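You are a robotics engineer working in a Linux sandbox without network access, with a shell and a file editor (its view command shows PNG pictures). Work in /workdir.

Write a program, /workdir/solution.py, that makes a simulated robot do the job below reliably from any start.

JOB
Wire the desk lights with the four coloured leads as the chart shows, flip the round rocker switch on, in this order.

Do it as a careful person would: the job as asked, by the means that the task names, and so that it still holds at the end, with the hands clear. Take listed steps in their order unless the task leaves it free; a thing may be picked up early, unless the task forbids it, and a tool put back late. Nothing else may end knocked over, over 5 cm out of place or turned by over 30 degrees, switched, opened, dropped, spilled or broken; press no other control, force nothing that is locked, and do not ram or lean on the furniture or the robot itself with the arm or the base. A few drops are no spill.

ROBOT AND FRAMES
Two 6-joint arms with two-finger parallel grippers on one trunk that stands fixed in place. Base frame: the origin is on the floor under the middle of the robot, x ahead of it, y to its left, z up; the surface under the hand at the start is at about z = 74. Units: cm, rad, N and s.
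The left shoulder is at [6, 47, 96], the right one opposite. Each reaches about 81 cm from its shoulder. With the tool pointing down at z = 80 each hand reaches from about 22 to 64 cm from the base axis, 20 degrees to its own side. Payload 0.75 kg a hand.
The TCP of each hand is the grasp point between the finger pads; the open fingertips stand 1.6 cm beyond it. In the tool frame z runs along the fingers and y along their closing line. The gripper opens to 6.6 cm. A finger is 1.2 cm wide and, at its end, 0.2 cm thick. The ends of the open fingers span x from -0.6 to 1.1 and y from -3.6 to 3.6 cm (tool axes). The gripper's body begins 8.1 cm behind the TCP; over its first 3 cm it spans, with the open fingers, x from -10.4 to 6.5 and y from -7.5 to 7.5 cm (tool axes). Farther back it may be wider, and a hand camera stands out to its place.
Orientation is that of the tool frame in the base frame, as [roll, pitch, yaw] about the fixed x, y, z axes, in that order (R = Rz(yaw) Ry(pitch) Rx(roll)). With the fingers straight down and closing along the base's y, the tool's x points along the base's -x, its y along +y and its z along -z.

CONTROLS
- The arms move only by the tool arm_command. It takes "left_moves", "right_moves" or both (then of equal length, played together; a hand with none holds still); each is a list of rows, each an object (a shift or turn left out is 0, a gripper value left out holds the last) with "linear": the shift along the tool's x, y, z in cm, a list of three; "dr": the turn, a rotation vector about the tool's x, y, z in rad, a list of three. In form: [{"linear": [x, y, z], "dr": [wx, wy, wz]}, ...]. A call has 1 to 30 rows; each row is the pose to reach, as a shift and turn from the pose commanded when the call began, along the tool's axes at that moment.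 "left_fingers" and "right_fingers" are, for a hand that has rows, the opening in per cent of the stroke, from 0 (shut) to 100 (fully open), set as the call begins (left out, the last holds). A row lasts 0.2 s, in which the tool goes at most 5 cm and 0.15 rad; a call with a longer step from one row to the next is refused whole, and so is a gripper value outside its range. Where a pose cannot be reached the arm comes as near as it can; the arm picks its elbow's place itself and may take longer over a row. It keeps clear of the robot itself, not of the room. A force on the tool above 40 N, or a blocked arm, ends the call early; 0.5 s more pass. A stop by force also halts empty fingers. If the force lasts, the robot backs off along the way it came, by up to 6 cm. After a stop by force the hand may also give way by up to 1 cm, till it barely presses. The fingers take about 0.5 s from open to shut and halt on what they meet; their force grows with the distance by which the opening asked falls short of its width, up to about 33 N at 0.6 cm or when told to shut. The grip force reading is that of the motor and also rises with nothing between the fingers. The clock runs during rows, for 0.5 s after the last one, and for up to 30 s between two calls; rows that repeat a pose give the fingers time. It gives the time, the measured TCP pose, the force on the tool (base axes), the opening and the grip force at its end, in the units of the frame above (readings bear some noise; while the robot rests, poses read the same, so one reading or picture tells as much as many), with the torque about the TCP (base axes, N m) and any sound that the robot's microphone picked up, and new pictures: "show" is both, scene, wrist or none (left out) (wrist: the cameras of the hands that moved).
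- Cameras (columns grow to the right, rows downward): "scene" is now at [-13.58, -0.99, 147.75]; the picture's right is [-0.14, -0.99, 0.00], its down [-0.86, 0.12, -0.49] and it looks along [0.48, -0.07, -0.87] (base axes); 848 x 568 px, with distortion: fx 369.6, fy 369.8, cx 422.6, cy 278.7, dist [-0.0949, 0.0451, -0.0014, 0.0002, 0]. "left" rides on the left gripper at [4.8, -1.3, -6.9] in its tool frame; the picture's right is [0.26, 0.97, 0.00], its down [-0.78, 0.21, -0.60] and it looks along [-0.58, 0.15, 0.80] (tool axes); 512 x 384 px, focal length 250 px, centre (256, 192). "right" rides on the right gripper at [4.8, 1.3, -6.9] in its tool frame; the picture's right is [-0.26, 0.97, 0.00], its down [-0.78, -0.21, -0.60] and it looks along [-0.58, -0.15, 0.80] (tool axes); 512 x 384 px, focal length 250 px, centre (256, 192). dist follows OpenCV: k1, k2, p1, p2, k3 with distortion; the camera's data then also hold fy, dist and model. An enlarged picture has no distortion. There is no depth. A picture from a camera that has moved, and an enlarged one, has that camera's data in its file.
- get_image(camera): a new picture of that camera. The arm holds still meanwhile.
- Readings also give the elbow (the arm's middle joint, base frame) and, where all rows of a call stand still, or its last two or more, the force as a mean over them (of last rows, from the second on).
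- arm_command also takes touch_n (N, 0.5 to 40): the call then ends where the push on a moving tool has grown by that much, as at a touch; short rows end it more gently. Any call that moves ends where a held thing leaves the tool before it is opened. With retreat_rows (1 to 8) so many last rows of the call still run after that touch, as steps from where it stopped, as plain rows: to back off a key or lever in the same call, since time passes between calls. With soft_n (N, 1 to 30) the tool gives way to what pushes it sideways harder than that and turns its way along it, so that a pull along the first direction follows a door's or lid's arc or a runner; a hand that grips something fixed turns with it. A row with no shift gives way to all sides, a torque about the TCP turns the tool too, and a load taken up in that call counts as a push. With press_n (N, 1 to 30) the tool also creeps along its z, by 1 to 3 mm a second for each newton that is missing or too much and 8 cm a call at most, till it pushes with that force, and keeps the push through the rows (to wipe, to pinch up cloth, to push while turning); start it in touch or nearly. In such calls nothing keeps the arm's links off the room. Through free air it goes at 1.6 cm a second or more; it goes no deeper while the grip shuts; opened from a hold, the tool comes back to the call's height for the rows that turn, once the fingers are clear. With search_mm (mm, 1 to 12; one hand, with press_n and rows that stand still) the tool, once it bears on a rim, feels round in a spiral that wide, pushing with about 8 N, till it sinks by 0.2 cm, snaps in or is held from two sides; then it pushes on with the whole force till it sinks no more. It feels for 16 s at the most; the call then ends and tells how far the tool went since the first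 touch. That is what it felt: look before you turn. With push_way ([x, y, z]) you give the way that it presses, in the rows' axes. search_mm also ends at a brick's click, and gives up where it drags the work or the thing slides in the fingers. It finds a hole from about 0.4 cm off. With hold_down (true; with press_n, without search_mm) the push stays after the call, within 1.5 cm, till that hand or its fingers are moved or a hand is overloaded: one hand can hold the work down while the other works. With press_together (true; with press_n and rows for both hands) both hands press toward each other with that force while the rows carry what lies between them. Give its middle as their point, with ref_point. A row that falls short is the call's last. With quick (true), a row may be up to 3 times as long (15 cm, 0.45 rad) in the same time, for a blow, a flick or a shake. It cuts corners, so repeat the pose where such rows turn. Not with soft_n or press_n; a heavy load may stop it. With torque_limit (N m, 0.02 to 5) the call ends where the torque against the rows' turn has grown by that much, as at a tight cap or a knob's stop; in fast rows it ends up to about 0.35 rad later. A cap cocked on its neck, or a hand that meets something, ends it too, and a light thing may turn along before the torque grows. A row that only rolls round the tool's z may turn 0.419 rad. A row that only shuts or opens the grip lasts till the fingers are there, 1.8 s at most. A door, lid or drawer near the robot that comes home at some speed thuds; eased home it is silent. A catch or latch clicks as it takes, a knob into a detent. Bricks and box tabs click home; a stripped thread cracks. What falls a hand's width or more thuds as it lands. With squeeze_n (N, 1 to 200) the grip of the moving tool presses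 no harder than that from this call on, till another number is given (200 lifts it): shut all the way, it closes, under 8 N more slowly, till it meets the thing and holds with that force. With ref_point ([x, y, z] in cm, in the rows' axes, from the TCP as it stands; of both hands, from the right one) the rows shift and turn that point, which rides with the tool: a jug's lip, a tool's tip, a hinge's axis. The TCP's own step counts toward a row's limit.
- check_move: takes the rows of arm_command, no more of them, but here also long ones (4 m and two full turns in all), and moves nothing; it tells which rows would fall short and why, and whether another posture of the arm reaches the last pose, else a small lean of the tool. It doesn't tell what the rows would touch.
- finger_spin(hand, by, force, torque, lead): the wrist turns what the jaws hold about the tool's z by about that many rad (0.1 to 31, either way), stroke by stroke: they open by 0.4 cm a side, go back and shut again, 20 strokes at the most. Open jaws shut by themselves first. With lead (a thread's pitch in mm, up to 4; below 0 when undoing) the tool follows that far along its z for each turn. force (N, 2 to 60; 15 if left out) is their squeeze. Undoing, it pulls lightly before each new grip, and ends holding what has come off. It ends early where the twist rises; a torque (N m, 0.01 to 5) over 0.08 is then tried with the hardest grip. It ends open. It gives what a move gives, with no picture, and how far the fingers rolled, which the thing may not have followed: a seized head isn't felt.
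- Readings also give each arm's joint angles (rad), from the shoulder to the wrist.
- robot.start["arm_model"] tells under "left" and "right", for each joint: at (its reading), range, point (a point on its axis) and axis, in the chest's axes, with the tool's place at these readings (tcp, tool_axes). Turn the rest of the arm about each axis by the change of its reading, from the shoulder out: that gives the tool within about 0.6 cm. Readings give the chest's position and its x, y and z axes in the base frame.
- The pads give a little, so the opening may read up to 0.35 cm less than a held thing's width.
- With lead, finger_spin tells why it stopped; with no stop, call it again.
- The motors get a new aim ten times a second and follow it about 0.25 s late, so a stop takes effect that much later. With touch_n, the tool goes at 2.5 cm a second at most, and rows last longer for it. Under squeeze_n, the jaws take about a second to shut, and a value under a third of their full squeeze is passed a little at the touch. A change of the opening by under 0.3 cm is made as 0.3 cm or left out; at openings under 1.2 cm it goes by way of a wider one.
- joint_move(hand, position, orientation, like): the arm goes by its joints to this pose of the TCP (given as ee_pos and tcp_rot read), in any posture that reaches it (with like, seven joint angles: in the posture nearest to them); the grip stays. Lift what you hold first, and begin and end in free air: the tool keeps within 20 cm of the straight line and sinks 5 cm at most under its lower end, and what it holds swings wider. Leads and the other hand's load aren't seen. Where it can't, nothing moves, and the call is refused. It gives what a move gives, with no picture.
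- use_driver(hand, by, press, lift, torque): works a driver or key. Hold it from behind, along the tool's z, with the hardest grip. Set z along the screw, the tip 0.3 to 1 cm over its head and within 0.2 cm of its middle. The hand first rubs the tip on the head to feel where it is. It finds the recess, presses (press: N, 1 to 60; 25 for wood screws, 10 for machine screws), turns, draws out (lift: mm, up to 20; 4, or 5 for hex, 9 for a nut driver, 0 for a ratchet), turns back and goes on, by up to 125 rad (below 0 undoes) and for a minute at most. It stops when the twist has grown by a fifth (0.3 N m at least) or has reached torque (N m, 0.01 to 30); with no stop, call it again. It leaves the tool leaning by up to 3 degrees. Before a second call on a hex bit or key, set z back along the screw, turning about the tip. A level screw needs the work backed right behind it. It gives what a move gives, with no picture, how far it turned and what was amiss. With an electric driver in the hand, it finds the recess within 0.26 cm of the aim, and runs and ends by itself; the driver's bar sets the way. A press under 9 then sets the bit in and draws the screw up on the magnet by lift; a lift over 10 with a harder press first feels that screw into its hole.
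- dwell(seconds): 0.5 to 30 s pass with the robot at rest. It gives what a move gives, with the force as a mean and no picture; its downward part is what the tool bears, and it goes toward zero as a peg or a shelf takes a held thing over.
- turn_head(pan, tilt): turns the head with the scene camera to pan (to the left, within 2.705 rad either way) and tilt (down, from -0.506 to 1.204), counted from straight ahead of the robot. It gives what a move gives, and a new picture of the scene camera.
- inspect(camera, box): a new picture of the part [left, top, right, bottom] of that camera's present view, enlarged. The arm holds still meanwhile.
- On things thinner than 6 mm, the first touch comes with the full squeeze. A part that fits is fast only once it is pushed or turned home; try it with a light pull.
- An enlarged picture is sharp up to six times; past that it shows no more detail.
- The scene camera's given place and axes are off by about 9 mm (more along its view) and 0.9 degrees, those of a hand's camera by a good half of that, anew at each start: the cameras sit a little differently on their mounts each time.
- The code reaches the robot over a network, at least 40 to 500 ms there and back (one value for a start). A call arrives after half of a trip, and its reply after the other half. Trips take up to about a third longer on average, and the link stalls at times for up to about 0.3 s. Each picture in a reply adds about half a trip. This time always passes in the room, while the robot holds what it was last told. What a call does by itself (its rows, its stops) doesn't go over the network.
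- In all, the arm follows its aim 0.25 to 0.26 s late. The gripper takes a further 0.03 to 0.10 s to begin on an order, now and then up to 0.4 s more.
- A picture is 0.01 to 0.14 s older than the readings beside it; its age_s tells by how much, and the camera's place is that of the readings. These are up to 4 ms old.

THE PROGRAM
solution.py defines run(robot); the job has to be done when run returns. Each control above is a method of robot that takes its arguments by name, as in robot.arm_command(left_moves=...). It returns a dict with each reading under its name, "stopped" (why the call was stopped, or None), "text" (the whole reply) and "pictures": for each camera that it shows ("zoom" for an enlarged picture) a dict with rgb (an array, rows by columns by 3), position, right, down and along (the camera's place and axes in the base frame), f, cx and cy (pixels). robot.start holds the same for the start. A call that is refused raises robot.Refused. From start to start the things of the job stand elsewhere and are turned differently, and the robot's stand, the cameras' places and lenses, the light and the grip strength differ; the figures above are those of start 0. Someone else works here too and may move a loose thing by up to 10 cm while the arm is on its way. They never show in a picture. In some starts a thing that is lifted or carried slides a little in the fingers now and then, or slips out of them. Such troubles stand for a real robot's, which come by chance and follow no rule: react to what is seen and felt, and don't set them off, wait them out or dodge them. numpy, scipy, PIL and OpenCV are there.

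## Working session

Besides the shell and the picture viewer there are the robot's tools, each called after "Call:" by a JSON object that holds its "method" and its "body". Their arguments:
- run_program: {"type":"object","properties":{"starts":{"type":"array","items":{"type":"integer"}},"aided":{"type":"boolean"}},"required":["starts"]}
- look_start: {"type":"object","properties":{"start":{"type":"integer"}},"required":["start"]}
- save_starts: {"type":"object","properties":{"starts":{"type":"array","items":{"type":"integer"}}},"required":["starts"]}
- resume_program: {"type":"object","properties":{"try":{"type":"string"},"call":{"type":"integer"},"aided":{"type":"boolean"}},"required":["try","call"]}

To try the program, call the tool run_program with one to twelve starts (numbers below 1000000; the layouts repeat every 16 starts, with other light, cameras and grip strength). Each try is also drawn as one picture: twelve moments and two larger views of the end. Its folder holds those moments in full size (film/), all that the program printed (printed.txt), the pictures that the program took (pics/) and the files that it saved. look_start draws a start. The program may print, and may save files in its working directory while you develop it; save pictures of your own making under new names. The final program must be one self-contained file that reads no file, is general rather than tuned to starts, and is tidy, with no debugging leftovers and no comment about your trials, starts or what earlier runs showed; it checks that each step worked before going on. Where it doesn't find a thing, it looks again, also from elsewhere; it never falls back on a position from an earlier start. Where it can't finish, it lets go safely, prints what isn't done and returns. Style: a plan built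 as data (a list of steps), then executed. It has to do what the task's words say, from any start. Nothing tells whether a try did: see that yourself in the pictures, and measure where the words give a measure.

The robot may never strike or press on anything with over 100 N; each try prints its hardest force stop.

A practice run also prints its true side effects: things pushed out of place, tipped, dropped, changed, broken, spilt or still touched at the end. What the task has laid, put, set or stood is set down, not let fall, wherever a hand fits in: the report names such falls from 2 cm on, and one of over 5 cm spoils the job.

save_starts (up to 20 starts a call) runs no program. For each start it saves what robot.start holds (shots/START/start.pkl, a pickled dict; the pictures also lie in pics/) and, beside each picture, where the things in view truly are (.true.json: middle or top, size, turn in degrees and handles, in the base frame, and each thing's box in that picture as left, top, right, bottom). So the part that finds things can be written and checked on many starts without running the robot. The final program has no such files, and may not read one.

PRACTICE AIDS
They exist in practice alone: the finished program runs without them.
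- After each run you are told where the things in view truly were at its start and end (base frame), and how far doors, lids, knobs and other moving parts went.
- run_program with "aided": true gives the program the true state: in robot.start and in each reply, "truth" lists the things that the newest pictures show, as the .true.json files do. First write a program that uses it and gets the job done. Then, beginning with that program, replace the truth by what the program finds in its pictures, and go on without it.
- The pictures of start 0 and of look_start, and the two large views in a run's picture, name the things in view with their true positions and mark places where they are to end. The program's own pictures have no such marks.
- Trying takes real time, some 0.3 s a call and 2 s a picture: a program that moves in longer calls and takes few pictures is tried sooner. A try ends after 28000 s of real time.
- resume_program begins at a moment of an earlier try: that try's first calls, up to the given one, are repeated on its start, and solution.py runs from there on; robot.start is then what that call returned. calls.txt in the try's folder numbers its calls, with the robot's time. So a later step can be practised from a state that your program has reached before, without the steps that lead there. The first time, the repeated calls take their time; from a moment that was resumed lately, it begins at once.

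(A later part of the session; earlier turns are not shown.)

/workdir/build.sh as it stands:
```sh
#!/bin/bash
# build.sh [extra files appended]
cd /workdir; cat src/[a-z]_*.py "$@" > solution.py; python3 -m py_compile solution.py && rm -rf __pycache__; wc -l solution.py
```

View /workdir/tmp/o.png

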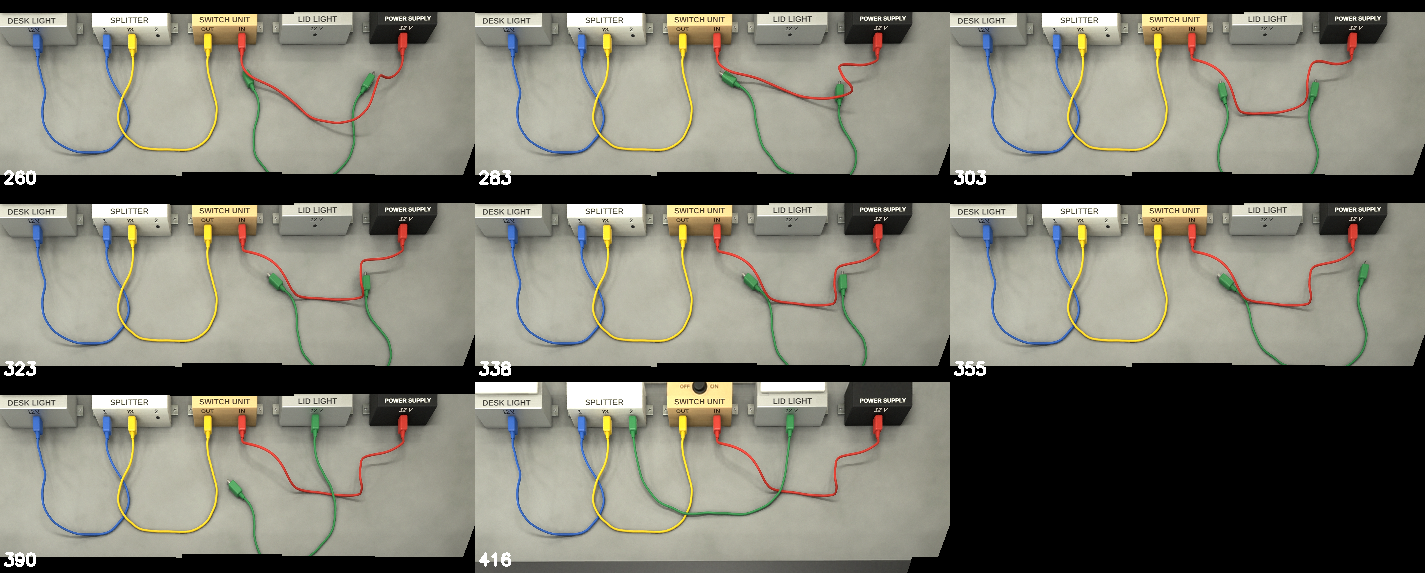

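```bash
cd /workdir && diff -rq src tmp/src_v5; ./build.sh && wc -l solution.py && python -c "import ast;ast.parse(open('solution.py').read())" && grep -nE "open\(|truth|imwrite|pickle|\.save\(|DEBUG|trace|np\.load" solution.py; sed -n 1,140p solution.py
```

```text
1596 solution.py
1596 solution.py
"""Wire the desk lights as the chart shows, then flip the rocker switch on.

Lengths are in cm and angles in rad.  A pose is the vector
(x, y, z, yaw, pitch, roll): with all angles zero the fingers point down and
close along the base's y; pitch swings the fingertips ahead, roll swings them
to the left.
"""
import itertools
import math
from dataclasses import dataclass
from functools import partial

import cv2
import numpy as np
from scipy import sparse
from scipy.optimize import least_squares
from scipy.sparse.csgraph import connected_components
from scipy.sparse.linalg import spsolve
from scipy.spatial import KDTree
from scipy.spatial.transform import Rotation

rad = math.radians
AHEAD, LEFT, UP = np.eye(3)
DOWN = np.diag([-1.0, 1.0, -1.0])

# The robot.
SHOULDER = np.array([6.0, 47.0, 96.0])
UPPER_ARM = np.array([5.955, 0.0, 30.0])
FOREARM, HAND = 30.0, 19.97
STROKE, SPAN = 6.6, 77.0                        # the gripper's, and the arm's from its shoulder
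FINGER_CORNER = np.array([0.76, 3.33, 1.6])    # outermost tip corner of an open finger
FINGER_HULL = np.array([[0.8, -0.03, 1.75], [-0.7, -0.03, 1.75], [0.8, 0.3, 1.75], [-0.7, 0.3, 1.75],
                        [1.1, -0.03, -3], [-1, -0.03, -3], [2, 3, -3], [-1, 3, -3]])
BODY_HULL = np.array([[6.5, 2.5, -8.1], [6.5, -2.5, -8.1], [0, 7.5, -8.1], [0, -7.5, -8.1], [0, 0, 0]])
PLATE_EDGE = 18.8                               # low down, the gripper's body has to stay ahead of this x
GRAVITY_SAG = np.array([0, -10, -7, 0, 0, 0]) / 1000
LEANING_SAG = np.array([0, -16, 0, 0, 0, 0]) / 1000     # times the sine of the upper arm's lean
FRICTION_LAG = np.array([2, 15, 5, 2, 2, 2]) / 1000
STIFFNESS = np.array([75, 400, 260, 55, 150, 15])       # N m to the radian
MOST_YIELD = 0.1                                # a joint that trails by more counts as blocked

# The parts.
DESK_GUESS = 74.0
PLUG_LENGTH, PLUG_WIDTH, PLUG_ROUNDING, BARREL, RELIEF = 2.84, 1.4, 0.29, 0.95, 0.9
LEAD_LENGTH = 55.0                              # from the middle of one plug to the tip of the other
SOCKET_COUNT, SOCKET_HEIGHT = 8, 2.35
BOX_HEIGHT, ROCKER_RADIUS = 4.6, 1.25
HUES = {"red": (3, 14, 0.38), "yellow": (47.5, 7, 0.5),     # hue, tolerance, least saturation
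        "green": (133, 30, 0.26), "blue": (222, 25, 0.33)}

# The handling.
HOVER, CARRY = 5.0, 4.2                         # heights over a grasp on the desk
GRASP_OPENING = 2.4
LOOP_LIMIT, HOIST_LIMIT = 22.0, 30.0            # the least x at which a cable is laid, and lifted
SNAG = 22                                       # the pull in N at which a lifted lead counts as caught
HOME_GAP = 0.3                                  # a plug that seems to stand out by less is right in
PITCHES = np.radians([20, 15, 25, 10, 30, 5, 35])
ROLLS = np.radians([0, 8, 15, 21, 27])

# The looking.
CLOSE_SPAN, WIDE_SPAN = 38.0, 105.0             # widths of the scene camera's enlarged pictures
CALIBRATION_POSES = [       # distance from the boxes, height over the desk, yaw and pitch in degrees
    (10, 8, -15, 22), (14, 16, -30, 30), (8, 14, 0, 5), (9, 6, -10, 25), (16, 12, 15, 30),
    (8, 11, -25, 10), (11, 6, 10, 25), (14, 18, 20, 15), (12, 9, -20, 28), (17, 12, 5, 12)]
SURVEY_SPOTS = [            # distance from the boxes and y, from the likeliest places on
    [(11, 30), (11, 0), (11, -30)], [(32, 27), (32, 0), (32, -27)], [(11, 56), (11, -56), (32, 52), (32, -52)]]


class Trouble(Exception):
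    """A step did not work out."""


def unit(v):
    return v / np.linalg.norm(v, axis=-1, keepdims=True)


def wrap(angle):
    return (angle + math.pi) % (2 * math.pi) - math.pi


def rot_x(a):
    c, s = math.cos(a), math.sin(a)
    return np.array([[1, 0, 0], [0, c, -s], [0, s, c]])


def rot_y(a):
    c, s = math.cos(a), math.sin(a)
    return np.array([[c, 0, s], [0, 1, 0], [-s, 0, c]])


def rot_z(a):
    c, s = math.cos(a), math.sin(a)
    return np.array([[c, -s, 0], [s, c, 0], [0, 0, 1]])


def turn(vector):
    return Rotation.from_rotvec(vector).as_matrix()


def turn_vector(matrix):
    return Rotation.from_matrix(matrix).as_rotvec()


def axes_of(pose):
    return rot_z(pose[3]) @ rot_x(pose[5]) @ rot_y(-pose[4]) @ DOWN


def shifted(pose, shift):
    return pose + np.r_[shift, 0, 0, 0]


# --------------------------------------------------------------------------- pictures

class View:
    """A picture without distortion and the place of its camera."""

    def __init__(self, picture, camera, joints=None):
        self.rgb, self.camera, self.joints = picture["rgb"], camera, joints
        self.f = picture["f"]
        self.centre = np.array([picture["cx"], picture["cy"]]) - 0.5
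        self.place = np.array(picture["position"], float)
        self.axes = Rotation.from_matrix(
            np.array([picture["right"], picture["down"], picture["along"]]).T).as_matrix()
        self.told = (self.place, self.axes)
        self.grey = cv2.cvtColor(self.rgb, cv2.COLOR_RGB2GRAY)
        self.masks = {}                                 # where each lead's colour shows
        self.hidden = np.zeros(self.grey.shape, bool)   # where a finger is in the way

    def project(self, points):
        local = (np.asarray(points) - self.place) @ self.axes
        return local[..., :2] / np.maximum(local[..., 2:], 0.1) * self.f + self.centre

    def ray(self, pixels):
        flat = (np.asarray(pixels, float) - self.centre) / self.f
        return unit(np.concatenate([flat, np.ones_like(flat[..., :1])], -1) @ self.axes.T)

    def on_plane(self, pixels, point, normal=UP):
        rays = self.ray(pixels)
        return self.place + rays * ((point - self.place) @ normal / (rays @ normal))[..., None]
```

```bash
cd /workdir && cp solution.py tmp/final_candidate_v5.py && sed -n '/^class Job/,$p' solution.py | head -420
```

```text
class Job:
    """Moves the leads and works the switch."""

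    def __init__(self, robot):
        self.robot = robot
        self.arms = [Arm(robot, "left"), Arm(robot, "right")]
        self.desk = Desk(self.arms, Head(robot))
        self.order = []     # the colours in the order in which they are wired
        self.held = {}      # for each hand that holds one, the plug in the tool's frame
        self.fumbles = 0    # how often in a row the handling of a plug has failed
        self.unlit = None   # a view of the lamps from before the switch was touched

    # ----------------------------------------------------------------------- planning

    def choose_order(self, attempt):
        """Orders the leads so that few loose plugs, least of all those with far to go, get a lead laid over them."""
        loose = self.desk.survey(list(HUES)).loose
        if {plug.colour for plug in loose} != set(HUES):
            raise Trouble("a lead is not in sight")
        spans = {colour: self.desk.sockets[self.desk.ends(colour), 1] for colour in HUES}

        def covered(order):
            return sum(20 + abs(plug.place[1] - spans[later].mean())
                       for first, later in itertools.combinations(order, 2) for plug in loose
                       if plug.colour == later and spans[first][1] - 4 < plug.place[1] < spans[first][0] + 4)

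        self.order = min(itertools.permutations(HUES), key=covered)

    def grasp(self, arm, plug, pitch, lift=0.0):
        """The pose that has a lying plug's middle between the fingertips."""
        height = 0.1 + lift + 1.6 * math.cos(pitch) + 0.6 * abs(math.sin(pitch))
        place = plug.place - (height - PLUG_WIDTH / 2) * math.tan(pitch) * rot_z(plug.heading)[:, 0]
        place[2] = self.desk.level(place) + height
        return arm.as_pose(place, axes_of([0, 0, 0, plug.heading, pitch, 0]))

    def can_pick(self, arm, plug, pitch, spare=0.04):
        """Whether a grasp is within reach and keeps the fingers off the boxes."""
        pose = self.grasp(arm, plug, pitch)
        fingers = pose[:3] + np.r_[finger_hull(GRASP_OPENING, 1), finger_hull(GRASP_OPENING, -1)] @ axes_of(pose).T
        return (self.desk.room(fingers).min() > 0.3 and arm.reaches(pose, spare)
                and arm.reaches(shifted(pose, HOVER * UP), spare))

    def way_to_pick(self, plug, ways=None):
        """The first of some (arm, pitch) pairs that can take a plug up, or None."""
        if ways is None:
            ways = [(arm, pitch) for pitch in np.r_[PITCHES, 0, -0.2, -0.4] for arm in self.arms]
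        return next(((arm, pitch) for arm, pitch in ways if self.can_pick(arm, plug, pitch)), None)

    def roll_for(self, arm, socket, held, spare=0.07):
        """The least roll about the socket's axis with which an arm gets a held plug there, or None."""
        for roll in -arm.side * ROLLS:
            if all(arm.reaches(carrying(arm, held, self.desk.seated(socket, gap, roll)), spare) for gap in (-0.5, 4)):
                return roll
        return None

    def ways_in(self, socket):
        """The (arm, pitch) pairs that can serve a socket, the most upright first."""
        ways = [(abs(roll) + 0.02 * rank, arm, pitch) for arm in self.arms for rank, pitch in enumerate(PITCHES)
                if (roll := self.roll_for(arm, socket, usual_hold(pitch))) is not None and abs(roll) < rad(18)]
        if not ways:
            raise Trouble(f"socket {socket + 1} is out of reach")
        return [(arm, pitch) for _, arm, pitch in sorted(ways, key=lambda way: way[0])]

    def free_spot(self, socket, clutter, cost, allowed):
        """A clear place from which a plug can be taken to a socket, even if it comes to lie a little off."""
        ways, tree = self.ways_in(socket), KDTree(clutter[:, :2])
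        shoulder, (left, right) = ways[0][0].shoulder, self.desk.sockets[[0, -1], 1]
        spots = [self.desk.lying(self.desk.colours[socket], back, y)
                 for back in np.arange(8, 25, 1.5) for y in np.arange(right - 7, left + 8, 1.5)]
        spots = [spot for spot in spots if np.linalg.norm((spot.place - shoulder)[:2]) < 60]
        spots.sort(key=lambda spot: cost(spot) - min(3.5, tree.query([spot.point(t)[:2] for t in (-2, 0, 2)])[0].min()))
        for margin in (3, 1.5, 0):
            for spot in spots:
                strays = [Plug(spot.colour, spot.place + margin * way, rot_z(heading))
                          for way, heading in ((unit((spot.place - shoulder) * [1, 1, 0]), 0.6),
                                               (unit((spot.place - shoulder) * [1, 1, 0]), -0.6), (-AHEAD, 0))]
                if allowed(spot) and all(self.way_to_pick(stray, ways) for stray in strays):
                    return spot
        raise Trouble("no clear place was found for the plug")

    # ----------------------------------------------------------------------- taking and carrying plugs

    def descend(self, arm, pose, back=0.0):
        """Brings the part-open fingers down to a grasp, landing some way behind it, and shuts them."""
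        axes = axes_of(pose)
        landing = shifted(pose, -back * rot_z(pose[3])[:, 0])
        arm.move(shifted(landing, -3.6 * axes[:, 2]), opening=GRASP_OPENING)
        arm.creep(*(shifted(landing, -height * axes[:, 2]) for height in (2.6, 1.7, 0)))
        if back:
            arm.move(pose, step=0.6)
        if arm.miss()[2] < -0.15:
            arm.creep(pose)
        arm.unload()
        arm.grip(0)

    def pick(self, arm, plug, pitch):
        """Takes a plug up from the desk, after a close look at it."""
        hover = shifted(self.grasp(arm, plug, pitch), HOVER * UP)
        arm.move(shifted(hover, 5 * UP), hover, step=4.0, opening=STROKE)
        view = self.desk.paint(arm.look(plug.point(-0.7), 1.7))
        near = [p for p in plugs_in_view(view, plug.colour, self.desk.level(plug.place) + PLUG_WIDTH / 2,
                                         lambda point: np.linalg.norm(point - plug.place) < 4)
                if np.linalg.norm(p.place - plug.place) < 1.5 and p.fit > 0.35]
        if not near:
            raise Trouble(f"the {plug.colour} plug is not where it was seen")
        plug = refine_plug(max(near, key=lambda p: p.fit + 0.1 * p.axes[:, 0] @ plug.axes[:, 0]),
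                           [view], (0.4, 0.4, 0.03, 0.05, 0.03, 0.2))
        if plug.fit < 0.8 or not self.can_pick(arm, plug, pitch, -0.02):
            raise Trouble(f"the {plug.colour} plug does not lie as it seemed")
        back, lift, covered = landing_for(view, plug, self.fumbles)
        pose, along = self.grasp(arm, plug, pitch, lift), rot_z(plug.heading)[:, 0]
        if back < 0.7:
            pose, back = shifted(pose, -back * along), 0
        self.descend(arm, pose, back)
        if not PLUG_WIDTH - 0.3 < arm.width() < PLUG_WIDTH + 0.05:
            self.let_go(arm)
            raise Trouble(f"the fingers did not close on the {plug.colour} plug alone")
        place, axes = arm.tool()
        self.held[arm] = Plug(plug.colour, axes.T @ (plug.place - place) * [1, 0, 1], usual_hold(arm.pose()[4]).axes)
        if covered:
            arm.move(shifted(pose, 0.3 * UP), shifted(pose, 0.3 * UP - 4 * along), step=1.0)
        arm.move(shifted(arm.aim, CARRY * UP), step=1.5)
        self.check_hold(arm)

    def check_hold(self, arm):
        if arm.width() < PLUG_WIDTH / 2:
            raise Trouble(f"the {self.held[arm].colour} plug slipped out")

    def standoff(self, pose):
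        """A pose moved to carrying height and away from the boxes and what is plugged into them."""
        rise = self.desk.level(pose) + 1.8 + CARRY - pose[2]
        return shifted(pose, rise * UP - max(0, 9 - self.desk.room(pose[:3])) * self.desk.inward)

    def carry(self, arm, pose):
        """Brings the held plug over to just above a pose; a lead that hangs from it is laid in a loop on the way."""
        end = self.standoff(pose)
        if arm.aim[2] > end[2] + 12:
            way = [arm.aloft(point, end) for point in laying_path(arm.aim[:3] - 4 * UP, end[:3])]
        else:
            way = [self.standoff(arm.aim), end]
        arm.move(*way, shifted(pose, max(0, end[2] - 2 - pose[2]) * UP), step=2.2)
        self.check_hold(arm)

    def hoist(self, arm, over, tail):
        """Lifts the held lead clear of the others and brings its far plug to hang over a point."""
        start, top = arm.aim, self.desk.level(tail) + LEAD_LENGTH + 5
        peak, drop = (arm.within_reach(np.r_[point[:2], top]) for point in (over, tail))
        arm.move(*(arm.aloft(point, start) for point in np.linspace(start[:3], peak, 16)[1:]), touch_n=SNAG)
        self.check_hold(arm)
        arm.move(*(arm.aloft(point, start) for point in np.linspace(peak, drop, 5)), step=1.5)
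        self.check_hold(arm)

    def lay_down(self, arm, spot):
        """Sets the held plug on the desk."""
        pose = carrying(arm, self.held[arm], spot)
        pose[2] = max(pose[2], self.grasp(arm, spot, pose[4])[2] - 0.05)
        self.carry(arm, pose)
        arm.creep(shifted(pose, 0.9 * UP), pose)
        arm.unload()
        self.let_go(arm, 2 * GRASP_OPENING)

    def let_go(self, arm, opening=GRASP_OPENING):
        arm.grip(opening)
        self.held.pop(arm, None)
        arm.move(shifted(arm.aim, -3 * axes_of(arm.aim)[:, 2]), step=1.0)

    def tug(self, colour, survey):
        """Draws a plug that can't be taken, or isn't seen, into the open by its cable."""
        own = survey.cables[colour][self.desk.room(survey.cables[colour]) > 4]
        if not len(own):
            raise Trouble(f"the {colour} lead is not in sight")
        source = survey.loose[0].place if survey.loose else own[own[:, 0].argmin()]
        tethers = self.desk.sockets[list(survey.gaps)]
        for stretch in cable_stretches(colour, own, survey.others(colour), source):
            if way := self.way_to_pick(stretch):
                arm, pitch = way
                pose = self.grasp(arm, stretch, pitch, -0.2)
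                goals = [shifted(pose, 9 * rot_z(angle)[:, 0] + UP) for angle in np.radians(range(0, 360, 20))]
                goals = [goal for goal in goals if self.desk.room(goal[:3]) > 7 and arm.reaches(goal) and all(
                    np.linalg.norm(goal[:3] - t) < max(25, np.linalg.norm(pose[:3] - t)) for t in tethers)]
                if goals:
                    break
        else:
            raise Trouble(f"the {colour} lead is out of reach")
        goal = max(goals, key=lambda g: np.linalg.norm(g[:3] - source) - 0.4 * abs(self.desk.room(g[:3]) - 12))
        arm.move(shifted(pose, 10 * UP), shifted(pose, HOVER * UP), step=4.0)
        self.descend(arm, pose)
        if arm.width() < 0.1:
            raise Trouble(f"the fingers missed the {colour} cable")
        arm.move(shifted(pose, UP), goal, shifted(goal, -0.8 * UP), step=1.2)
        self.let_go(arm)

    # ----------------------------------------------------------------------- plugging in

    def measure_hold(self, arm):
        """Looks how the plug sits between the fingers now."""
        held = self.held[arm]
        place, axes = arm.tool()
        view = self.desk.paint(arm.look(place + axes @ held.place, 2.4))
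        fits = []
        for ahead, tilt in ((0, 0), (0.5, 0), (-0.5, 0), (0, 0.3), (0, -0.3)):
            guess = Plug(held.colour, place + axes @ held.point(ahead), axes @ held.axes @ rot_y(tilt))
            fits.append(refine_plug(guess, [view], (0.3, 0.05, 0.15, 0.015, 0.15, 0.015)))
            if fits[-1].fit > 0.96:
                break
        plug = max(fits, key=lambda p: p.fit)
        tilt = turn_vector((axes @ held.axes).T @ plug.axes)[1]
        held = Plug(held.colour, axes.T @ (plug.place - place) * [1, 0, 1], held.axes @ rot_y(tilt))
        overhang = (held.point(PLUG_LENGTH / 2) - FINGER_HULL[:4]) @ held.axes[:, 0]
        if plug.fit < 0.85 or overhang.min() < 0.1 or held.axes[2, 0] < -0.05:
            raise Trouble(f"the {held.colour} plug sits askew in the fingers")
        self.held[arm] = held

    def inserting(self, arm, socket, gap):
        """The pose that has the held plug on a socket's axis, a gap away from the box."""
        roll = self.roll_for(arm, socket, self.held[arm], 0.0)
        if roll is None:
            raise Trouble("the socket is out of reach with this hold")
        return carrying(arm, self.held[arm], self.desk.seated(socket, gap, roll))

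    def line_up(self, arm, socket):
        """Brings the plug's tip before the hole, going only forward so that the joints' friction stays the same."""
        for _ in range(3):
            arm.move(self.inserting(arm, socket, 3), step=1.0)
            self.measure_hold(arm)
            arm.creep(*(self.inserting(arm, socket, BARREL + gap) for gap in (1.5, 1.05, 0.65, 0.3)))
            if np.linalg.norm(np.cross(arm.miss(), self.desk.inward)) < 0.15:
                break

    def work_in(self, arm, socket):
        """Pushes on a plug that has entered its socket, rocking it; tells if it snaps.

        The plug pivots between the fingers and would jam, so they are kept level with the socket."""
        held, (place, axes) = self.held[arm], arm.tool()
        hole, inward = self.desk.sockets[socket], self.desk.inward
        front = place + axes @ held.point(PLUG_LENGTH / 2)
        if np.linalg.norm(np.cross(front - hole, inward)) > 0.8:
            return False
        middle = np.r_[front[:2], hole[2]] - PLUG_LENGTH / 2 * inward
        straight = axes_of(self.inserting(arm, socket, 0))
        rocked = [straight @ turn(0.025 * held.axes @ way) for way in (LEFT, UP, -LEFT, -UP, 0 * UP)]
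        poses = [arm.as_pose(middle - turned @ held.place, turned) for turned in rocked]
        return arm.push(poses, held.place, inward, range(10, 29, 2), "snap")

    def insert(self, arm, socket):
        """Feels the held plug into a socket and pushes it in till it snaps."""
        self.carry(arm, self.inserting(arm, socket, 4))
        for width in (4, 6):
            self.line_up(arm, socket)
            if arm.seek(self.desk.inward, width) or self.work_in(arm, socket):
                self.let_go(arm)
                return
            self.check_hold(arm)
            arm.move(shifted(arm.aim, -1.5 * self.desk.inward), step=0.5)
        raise Trouble("the plug did not snap in")

    def push_home(self, socket, gap):
        """Takes a plug that is only part way in and pushes it on, or puts it in anew."""
        arm, pitch = self.ways_in(socket)[0]
        held = usual_hold(pitch)
        pose = carrying(arm, held, self.desk.seated(socket, gap, self.roll_for(arm, socket, held)))
        arm.move(shifted(pose, 9 * UP - 3 * self.desk.inward), step=4.0)
        self.descend(arm, pose)
        self.held[arm] = Plug(self.desk.colours[socket], held.place, held.axes)
        if self.work_in(arm, socket):
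            self.let_go(arm)
        else:
            arm.move(shifted(arm.aim, -3 * self.desk.inward), step=0.5)
            self.insert(arm, socket)

    def lay_out(self, colour, survey):
        """Lifts a loose lead out from among the others and lays it before its sockets.

        The held plug goes straight into one of them if the same hand reaches that."""
        others, ends = survey.others(colour), self.desk.ends(colour)
        tree, choices = KDTree(others), []
        for plug in filter(self.way_to_pick, survey.loose):
            direct = [(ways.index(way), way, socket) for socket in ends
                      if (way := self.way_to_pick(plug, ways := self.ways_in(socket)))]
            rank, way, socket = min(direct, key=lambda d: d[0], default=(20, self.way_to_pick(plug), None))
            crowding = len(tree.query_ball_point(plug.place, 2.2))
            choices.append((0.3 * rank + 0.15 * crowding - 20 * plug.fit, plug, way, socket))
        _, plug, (arm, pitch), socket = sorted(choices, key=lambda c: c[0])[self.fumbles // 2 % len(choices)]
        if socket is None:
            far = min(ends, key=lambda s: abs(self.desk.sockets[s, 1] - plug.place[1]))
            end = plug.place
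        else:
            far, end = sum(ends) - socket, self.desk.sockets[socket]
        side = np.sign(self.desk.sockets[far, 1] - end[1])

        def cost(spot):
            span = side * (spot.place[1] - end[1])
            return (0.06 * np.linalg.norm(spot.place - self.desk.seated(far, 8).place)
                    + 0.15 * max(0, 22 - span) + 0.25 * max(0, span - 32))

        tail = self.free_spot(far, others, cost, lambda spot: arm.spans(spot.place + (LEAD_LENGTH + 5) * UP))
        middle = np.r_[survey.cables[colour], [plug.place]].mean(0)
        self.pick(arm, plug, pitch)
        self.hoist(arm, np.r_[max(middle[0], HOIST_LIMIT), middle[1]], tail.point(3))
        if socket is None:
            self.lay_down(arm, self.desk.lying(colour, max(8, self.desk.room(plug.place)), plug.place[1]))
        else:
            self.insert(arm, socket)

    def finish(self, socket, survey):
        """Takes a lead's second plug to its socket, or to where the hand that serves the socket gets it."""
        plug = survey.loose[0]
        if way := self.way_to_pick(plug, self.ways_in(socket)):
            self.pick(way[0], plug, way[1])
            self.insert(way[0], socket)
            return
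        arm, pitch = self.way_to_pick(plug)
        own = survey.cables[plug.colour]
        clutter = np.r_[survey.others(plug.colour), own[np.linalg.norm(own - plug.place, axis=1) > 8]]
        tether = self.desk.seated(next(iter(survey.gaps)), 4).place

        def cost(spot):
            return (0.02 * np.linalg.norm(spot.place - plug.place)
                    + 0.2 * max(0, np.linalg.norm(spot.point(-6) - tether) - 30))

        spot = self.free_spot(socket, clutter, cost, lambda spot: self.can_pick(arm, spot, pitch))
        self.pick(arm, plug, pitch)
        self.lay_down(arm, spot)

    def wire(self, colour, attempt):
        """Works on a lead till both of its plugs are seen to be right in."""
        for _ in range(6):
            survey = self.desk.survey([colour])
            empty = [socket for socket in self.desk.ends(colour) if socket not in survey.gaps]
            proud = [socket for socket, gap in survey.gaps.items() if gap > HOME_GAP]
            if not empty and not proud:
                return
            try:
                if proud:
                    self.push_home(proud[0], survey.gaps[proud[0]])
                elif self.fumbles > 3 or not any(map(self.way_to_pick, survey.loose)):
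                    self.fumbles = 0
                    self.tug(colour, survey)
                elif len(empty) == 2:
                    self.lay_out(colour, survey)
                else:
                    self.finish(empty[0], survey)
            except Trouble:
                self.fumbles += 1
                raise
            self.fumbles = 0
        raise Trouble("its plugs are still not in")

    def check_wiring(self, attempt):
        """Makes sure that every plug is still home."""
        gaps = self.desk.survey(list(HUES)).gaps
        for socket, colour in enumerate(self.desk.colours):
            if gaps.get(socket, math.inf) > HOME_GAP:
                self.wire(colour, attempt)
                raise Trouble(f"the plug of socket {socket + 1} was not right in")

    # ----------------------------------------------------------------------- the switch

    def switch_on(self, attempt):
        """Presses the rocker's ON side with the shut fingers and sees that the lamps light."""
        desk = self.desk
        desk.clear_view()
        self.unlit = self.unlit or desk.head.look(desk.box_tops(), WIDE_SPAN)
        centre, on_side = desk.find_switch()
        arm = self.arms[int(centre[1] < 0)]
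        angles = np.r_[arm.bearing(centre), rad(36), 0]
        tip = FINGER_CORNER * [1, 0, 1]

        def pose(height):
            spot = centre + (0.6, 0.75, 0.45)[attempt % 3] * on_side + height * UP
            return np.r_[spot - axes_of(np.r_[0, 0, 0, angles]) @ tip, angles]

        arm.move(shifted(pose(8), -3 * desk.inward), pose(4), step=4.0, opening=0)
        arm.creep(pose(3.2), pose(2.4), pose(1.7), pose(1.1), pose(0.7))
        arm.push([pose(0.6)] * 3, tip, -UP, (6, 12, 18, 24, 30), "click")
        arm.move(pose(4), step=1.0)
        desk.clear_view()
        if lamps_lit(self.unlit, desk.head.look(desk.box_tops(), WIDE_SPAN), desk.box_tops(), desk.inward) < 2:
            raise Trouble("the lamps did not light up")

    # ----------------------------------------------------------------------- when something goes wrong

    def recover(self):
        """Sets down what is held and takes the hands out of the way."""
        for arm in self.arms:
            for attempt in range(4):
                try:
                    if arm in self.held and arm.width() > PLUG_WIDTH / 2 and attempt < 2:
                        back = np.clip(self.desk.room(arm.aim[:3]), 10, 17)
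                        self.lay_down(arm, self.desk.lying(self.held[arm].colour, back, arm.aim[1]))
                    elif arm in self.held or arm.width() < PLUG_WIDTH + 0.6:
                        self.let_go(arm)
                    arm.park()
                    break
                except (Trouble, self.robot.Refused) as trouble:
                    print(f"Clearing the {arm.name} hand: {trouble}")


def usual_hold(pitch):
    """A level plug in the frame of a hand that took it with some pitch."""
    return Plug("", np.array([0, 0, 1.1]), (rot_y(-pitch) @ DOWN).T)


def carrying(arm, held, goal):
    """The pose that puts a held plug at a goal."""
    axes = goal.axes @ held.axes.T
    return arm.as_pose(goal.place - axes @ held.place, axes)


def laying_path(top, end):
    """The hand's way down that lays a hanging lead in a loop, which bulges toward the robot."""
    t = np.linspace(0, 1, 25)[:, None]
    room = (min(top[0], end[0]) - LOOP_LIMIT) / 0.75
    for size in range(6, 70, 2):
        back, aside = min(size, room) * AHEAD, max(0, size - room) * np.sign(top[1] - end[1]) * LEFT
        path = ((1 - t) ** 3 * top + 3 * (1 - t) ** 2 * t * (top - back + aside)
                + 3 * (1 - t) * t ** 2 * (end - back - aside) + t ** 3 * end)
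        laid = np.r_[0, np.cumsum(np.linalg.norm(np.diff(path[:, :2], axis=0), axis=1))]
        if laid[-1] > 0.92 * (top[2] - end[2]):
            break
```

```bash
cd /workdir && cat src/j_plan.py; grep -nE "#.*(start|run |trial|earlier|tried|TODO|debug)" solution.py
```

```text
# --------------------------------------------------------------------------- the plan

@dataclass
class Step:
    what: str
    action: object      # called with the number of the attempt
    attempts: int = 3
    vital: bool = True  # nothing can follow if it fails


def preparation(job):
    return [Step("move the hands out of the view", job.desk.clear_view),
            Step("find the sockets", job.desk.find_sockets),
            Step("read the chart", job.desk.read_chart),
            Step("calibrate the hands and cameras", job.desk.calibrate),
            Step("find the leads", job.choose_order)]


def wiring(job):
    return [*(Step(f"wire the {colour} lead", partial(job.wire, colour), 10, vital=False) for colour in job.order),
            Step("have all the plugs right in", job.check_wiring, 8),
            Step("flip the rocker switch on", job.switch_on, 4),
            Step("take the hands away", job.desk.clear_view)]


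def execute(job, plan):
    """Carries out the steps in turn; returns those that are not done."""
    failed = []
    for index, step in enumerate(plan):
        for attempt in range(step.attempts):
            try:
                step.action(attempt)
                break
            except (Trouble, job.robot.Refused) as trouble:
                print(f"Trying to {step.what}: {trouble}")
                job.recover()
        else:
            if step.vital:
                return failed + plan[index:]
            failed.append(step)
    return []


def run(robot):
    job = Job(robot)
    left = [step.what for step in execute(job, preparation(job))]
    if left:
        left += ["wire the lights", "flip the rocker switch on"]
    else:
        left = [step.what for step in execute(job, wiring(job))]
    print("Not done: " + "; ".join(left) if left else "The lights are wired and switched on.")
```

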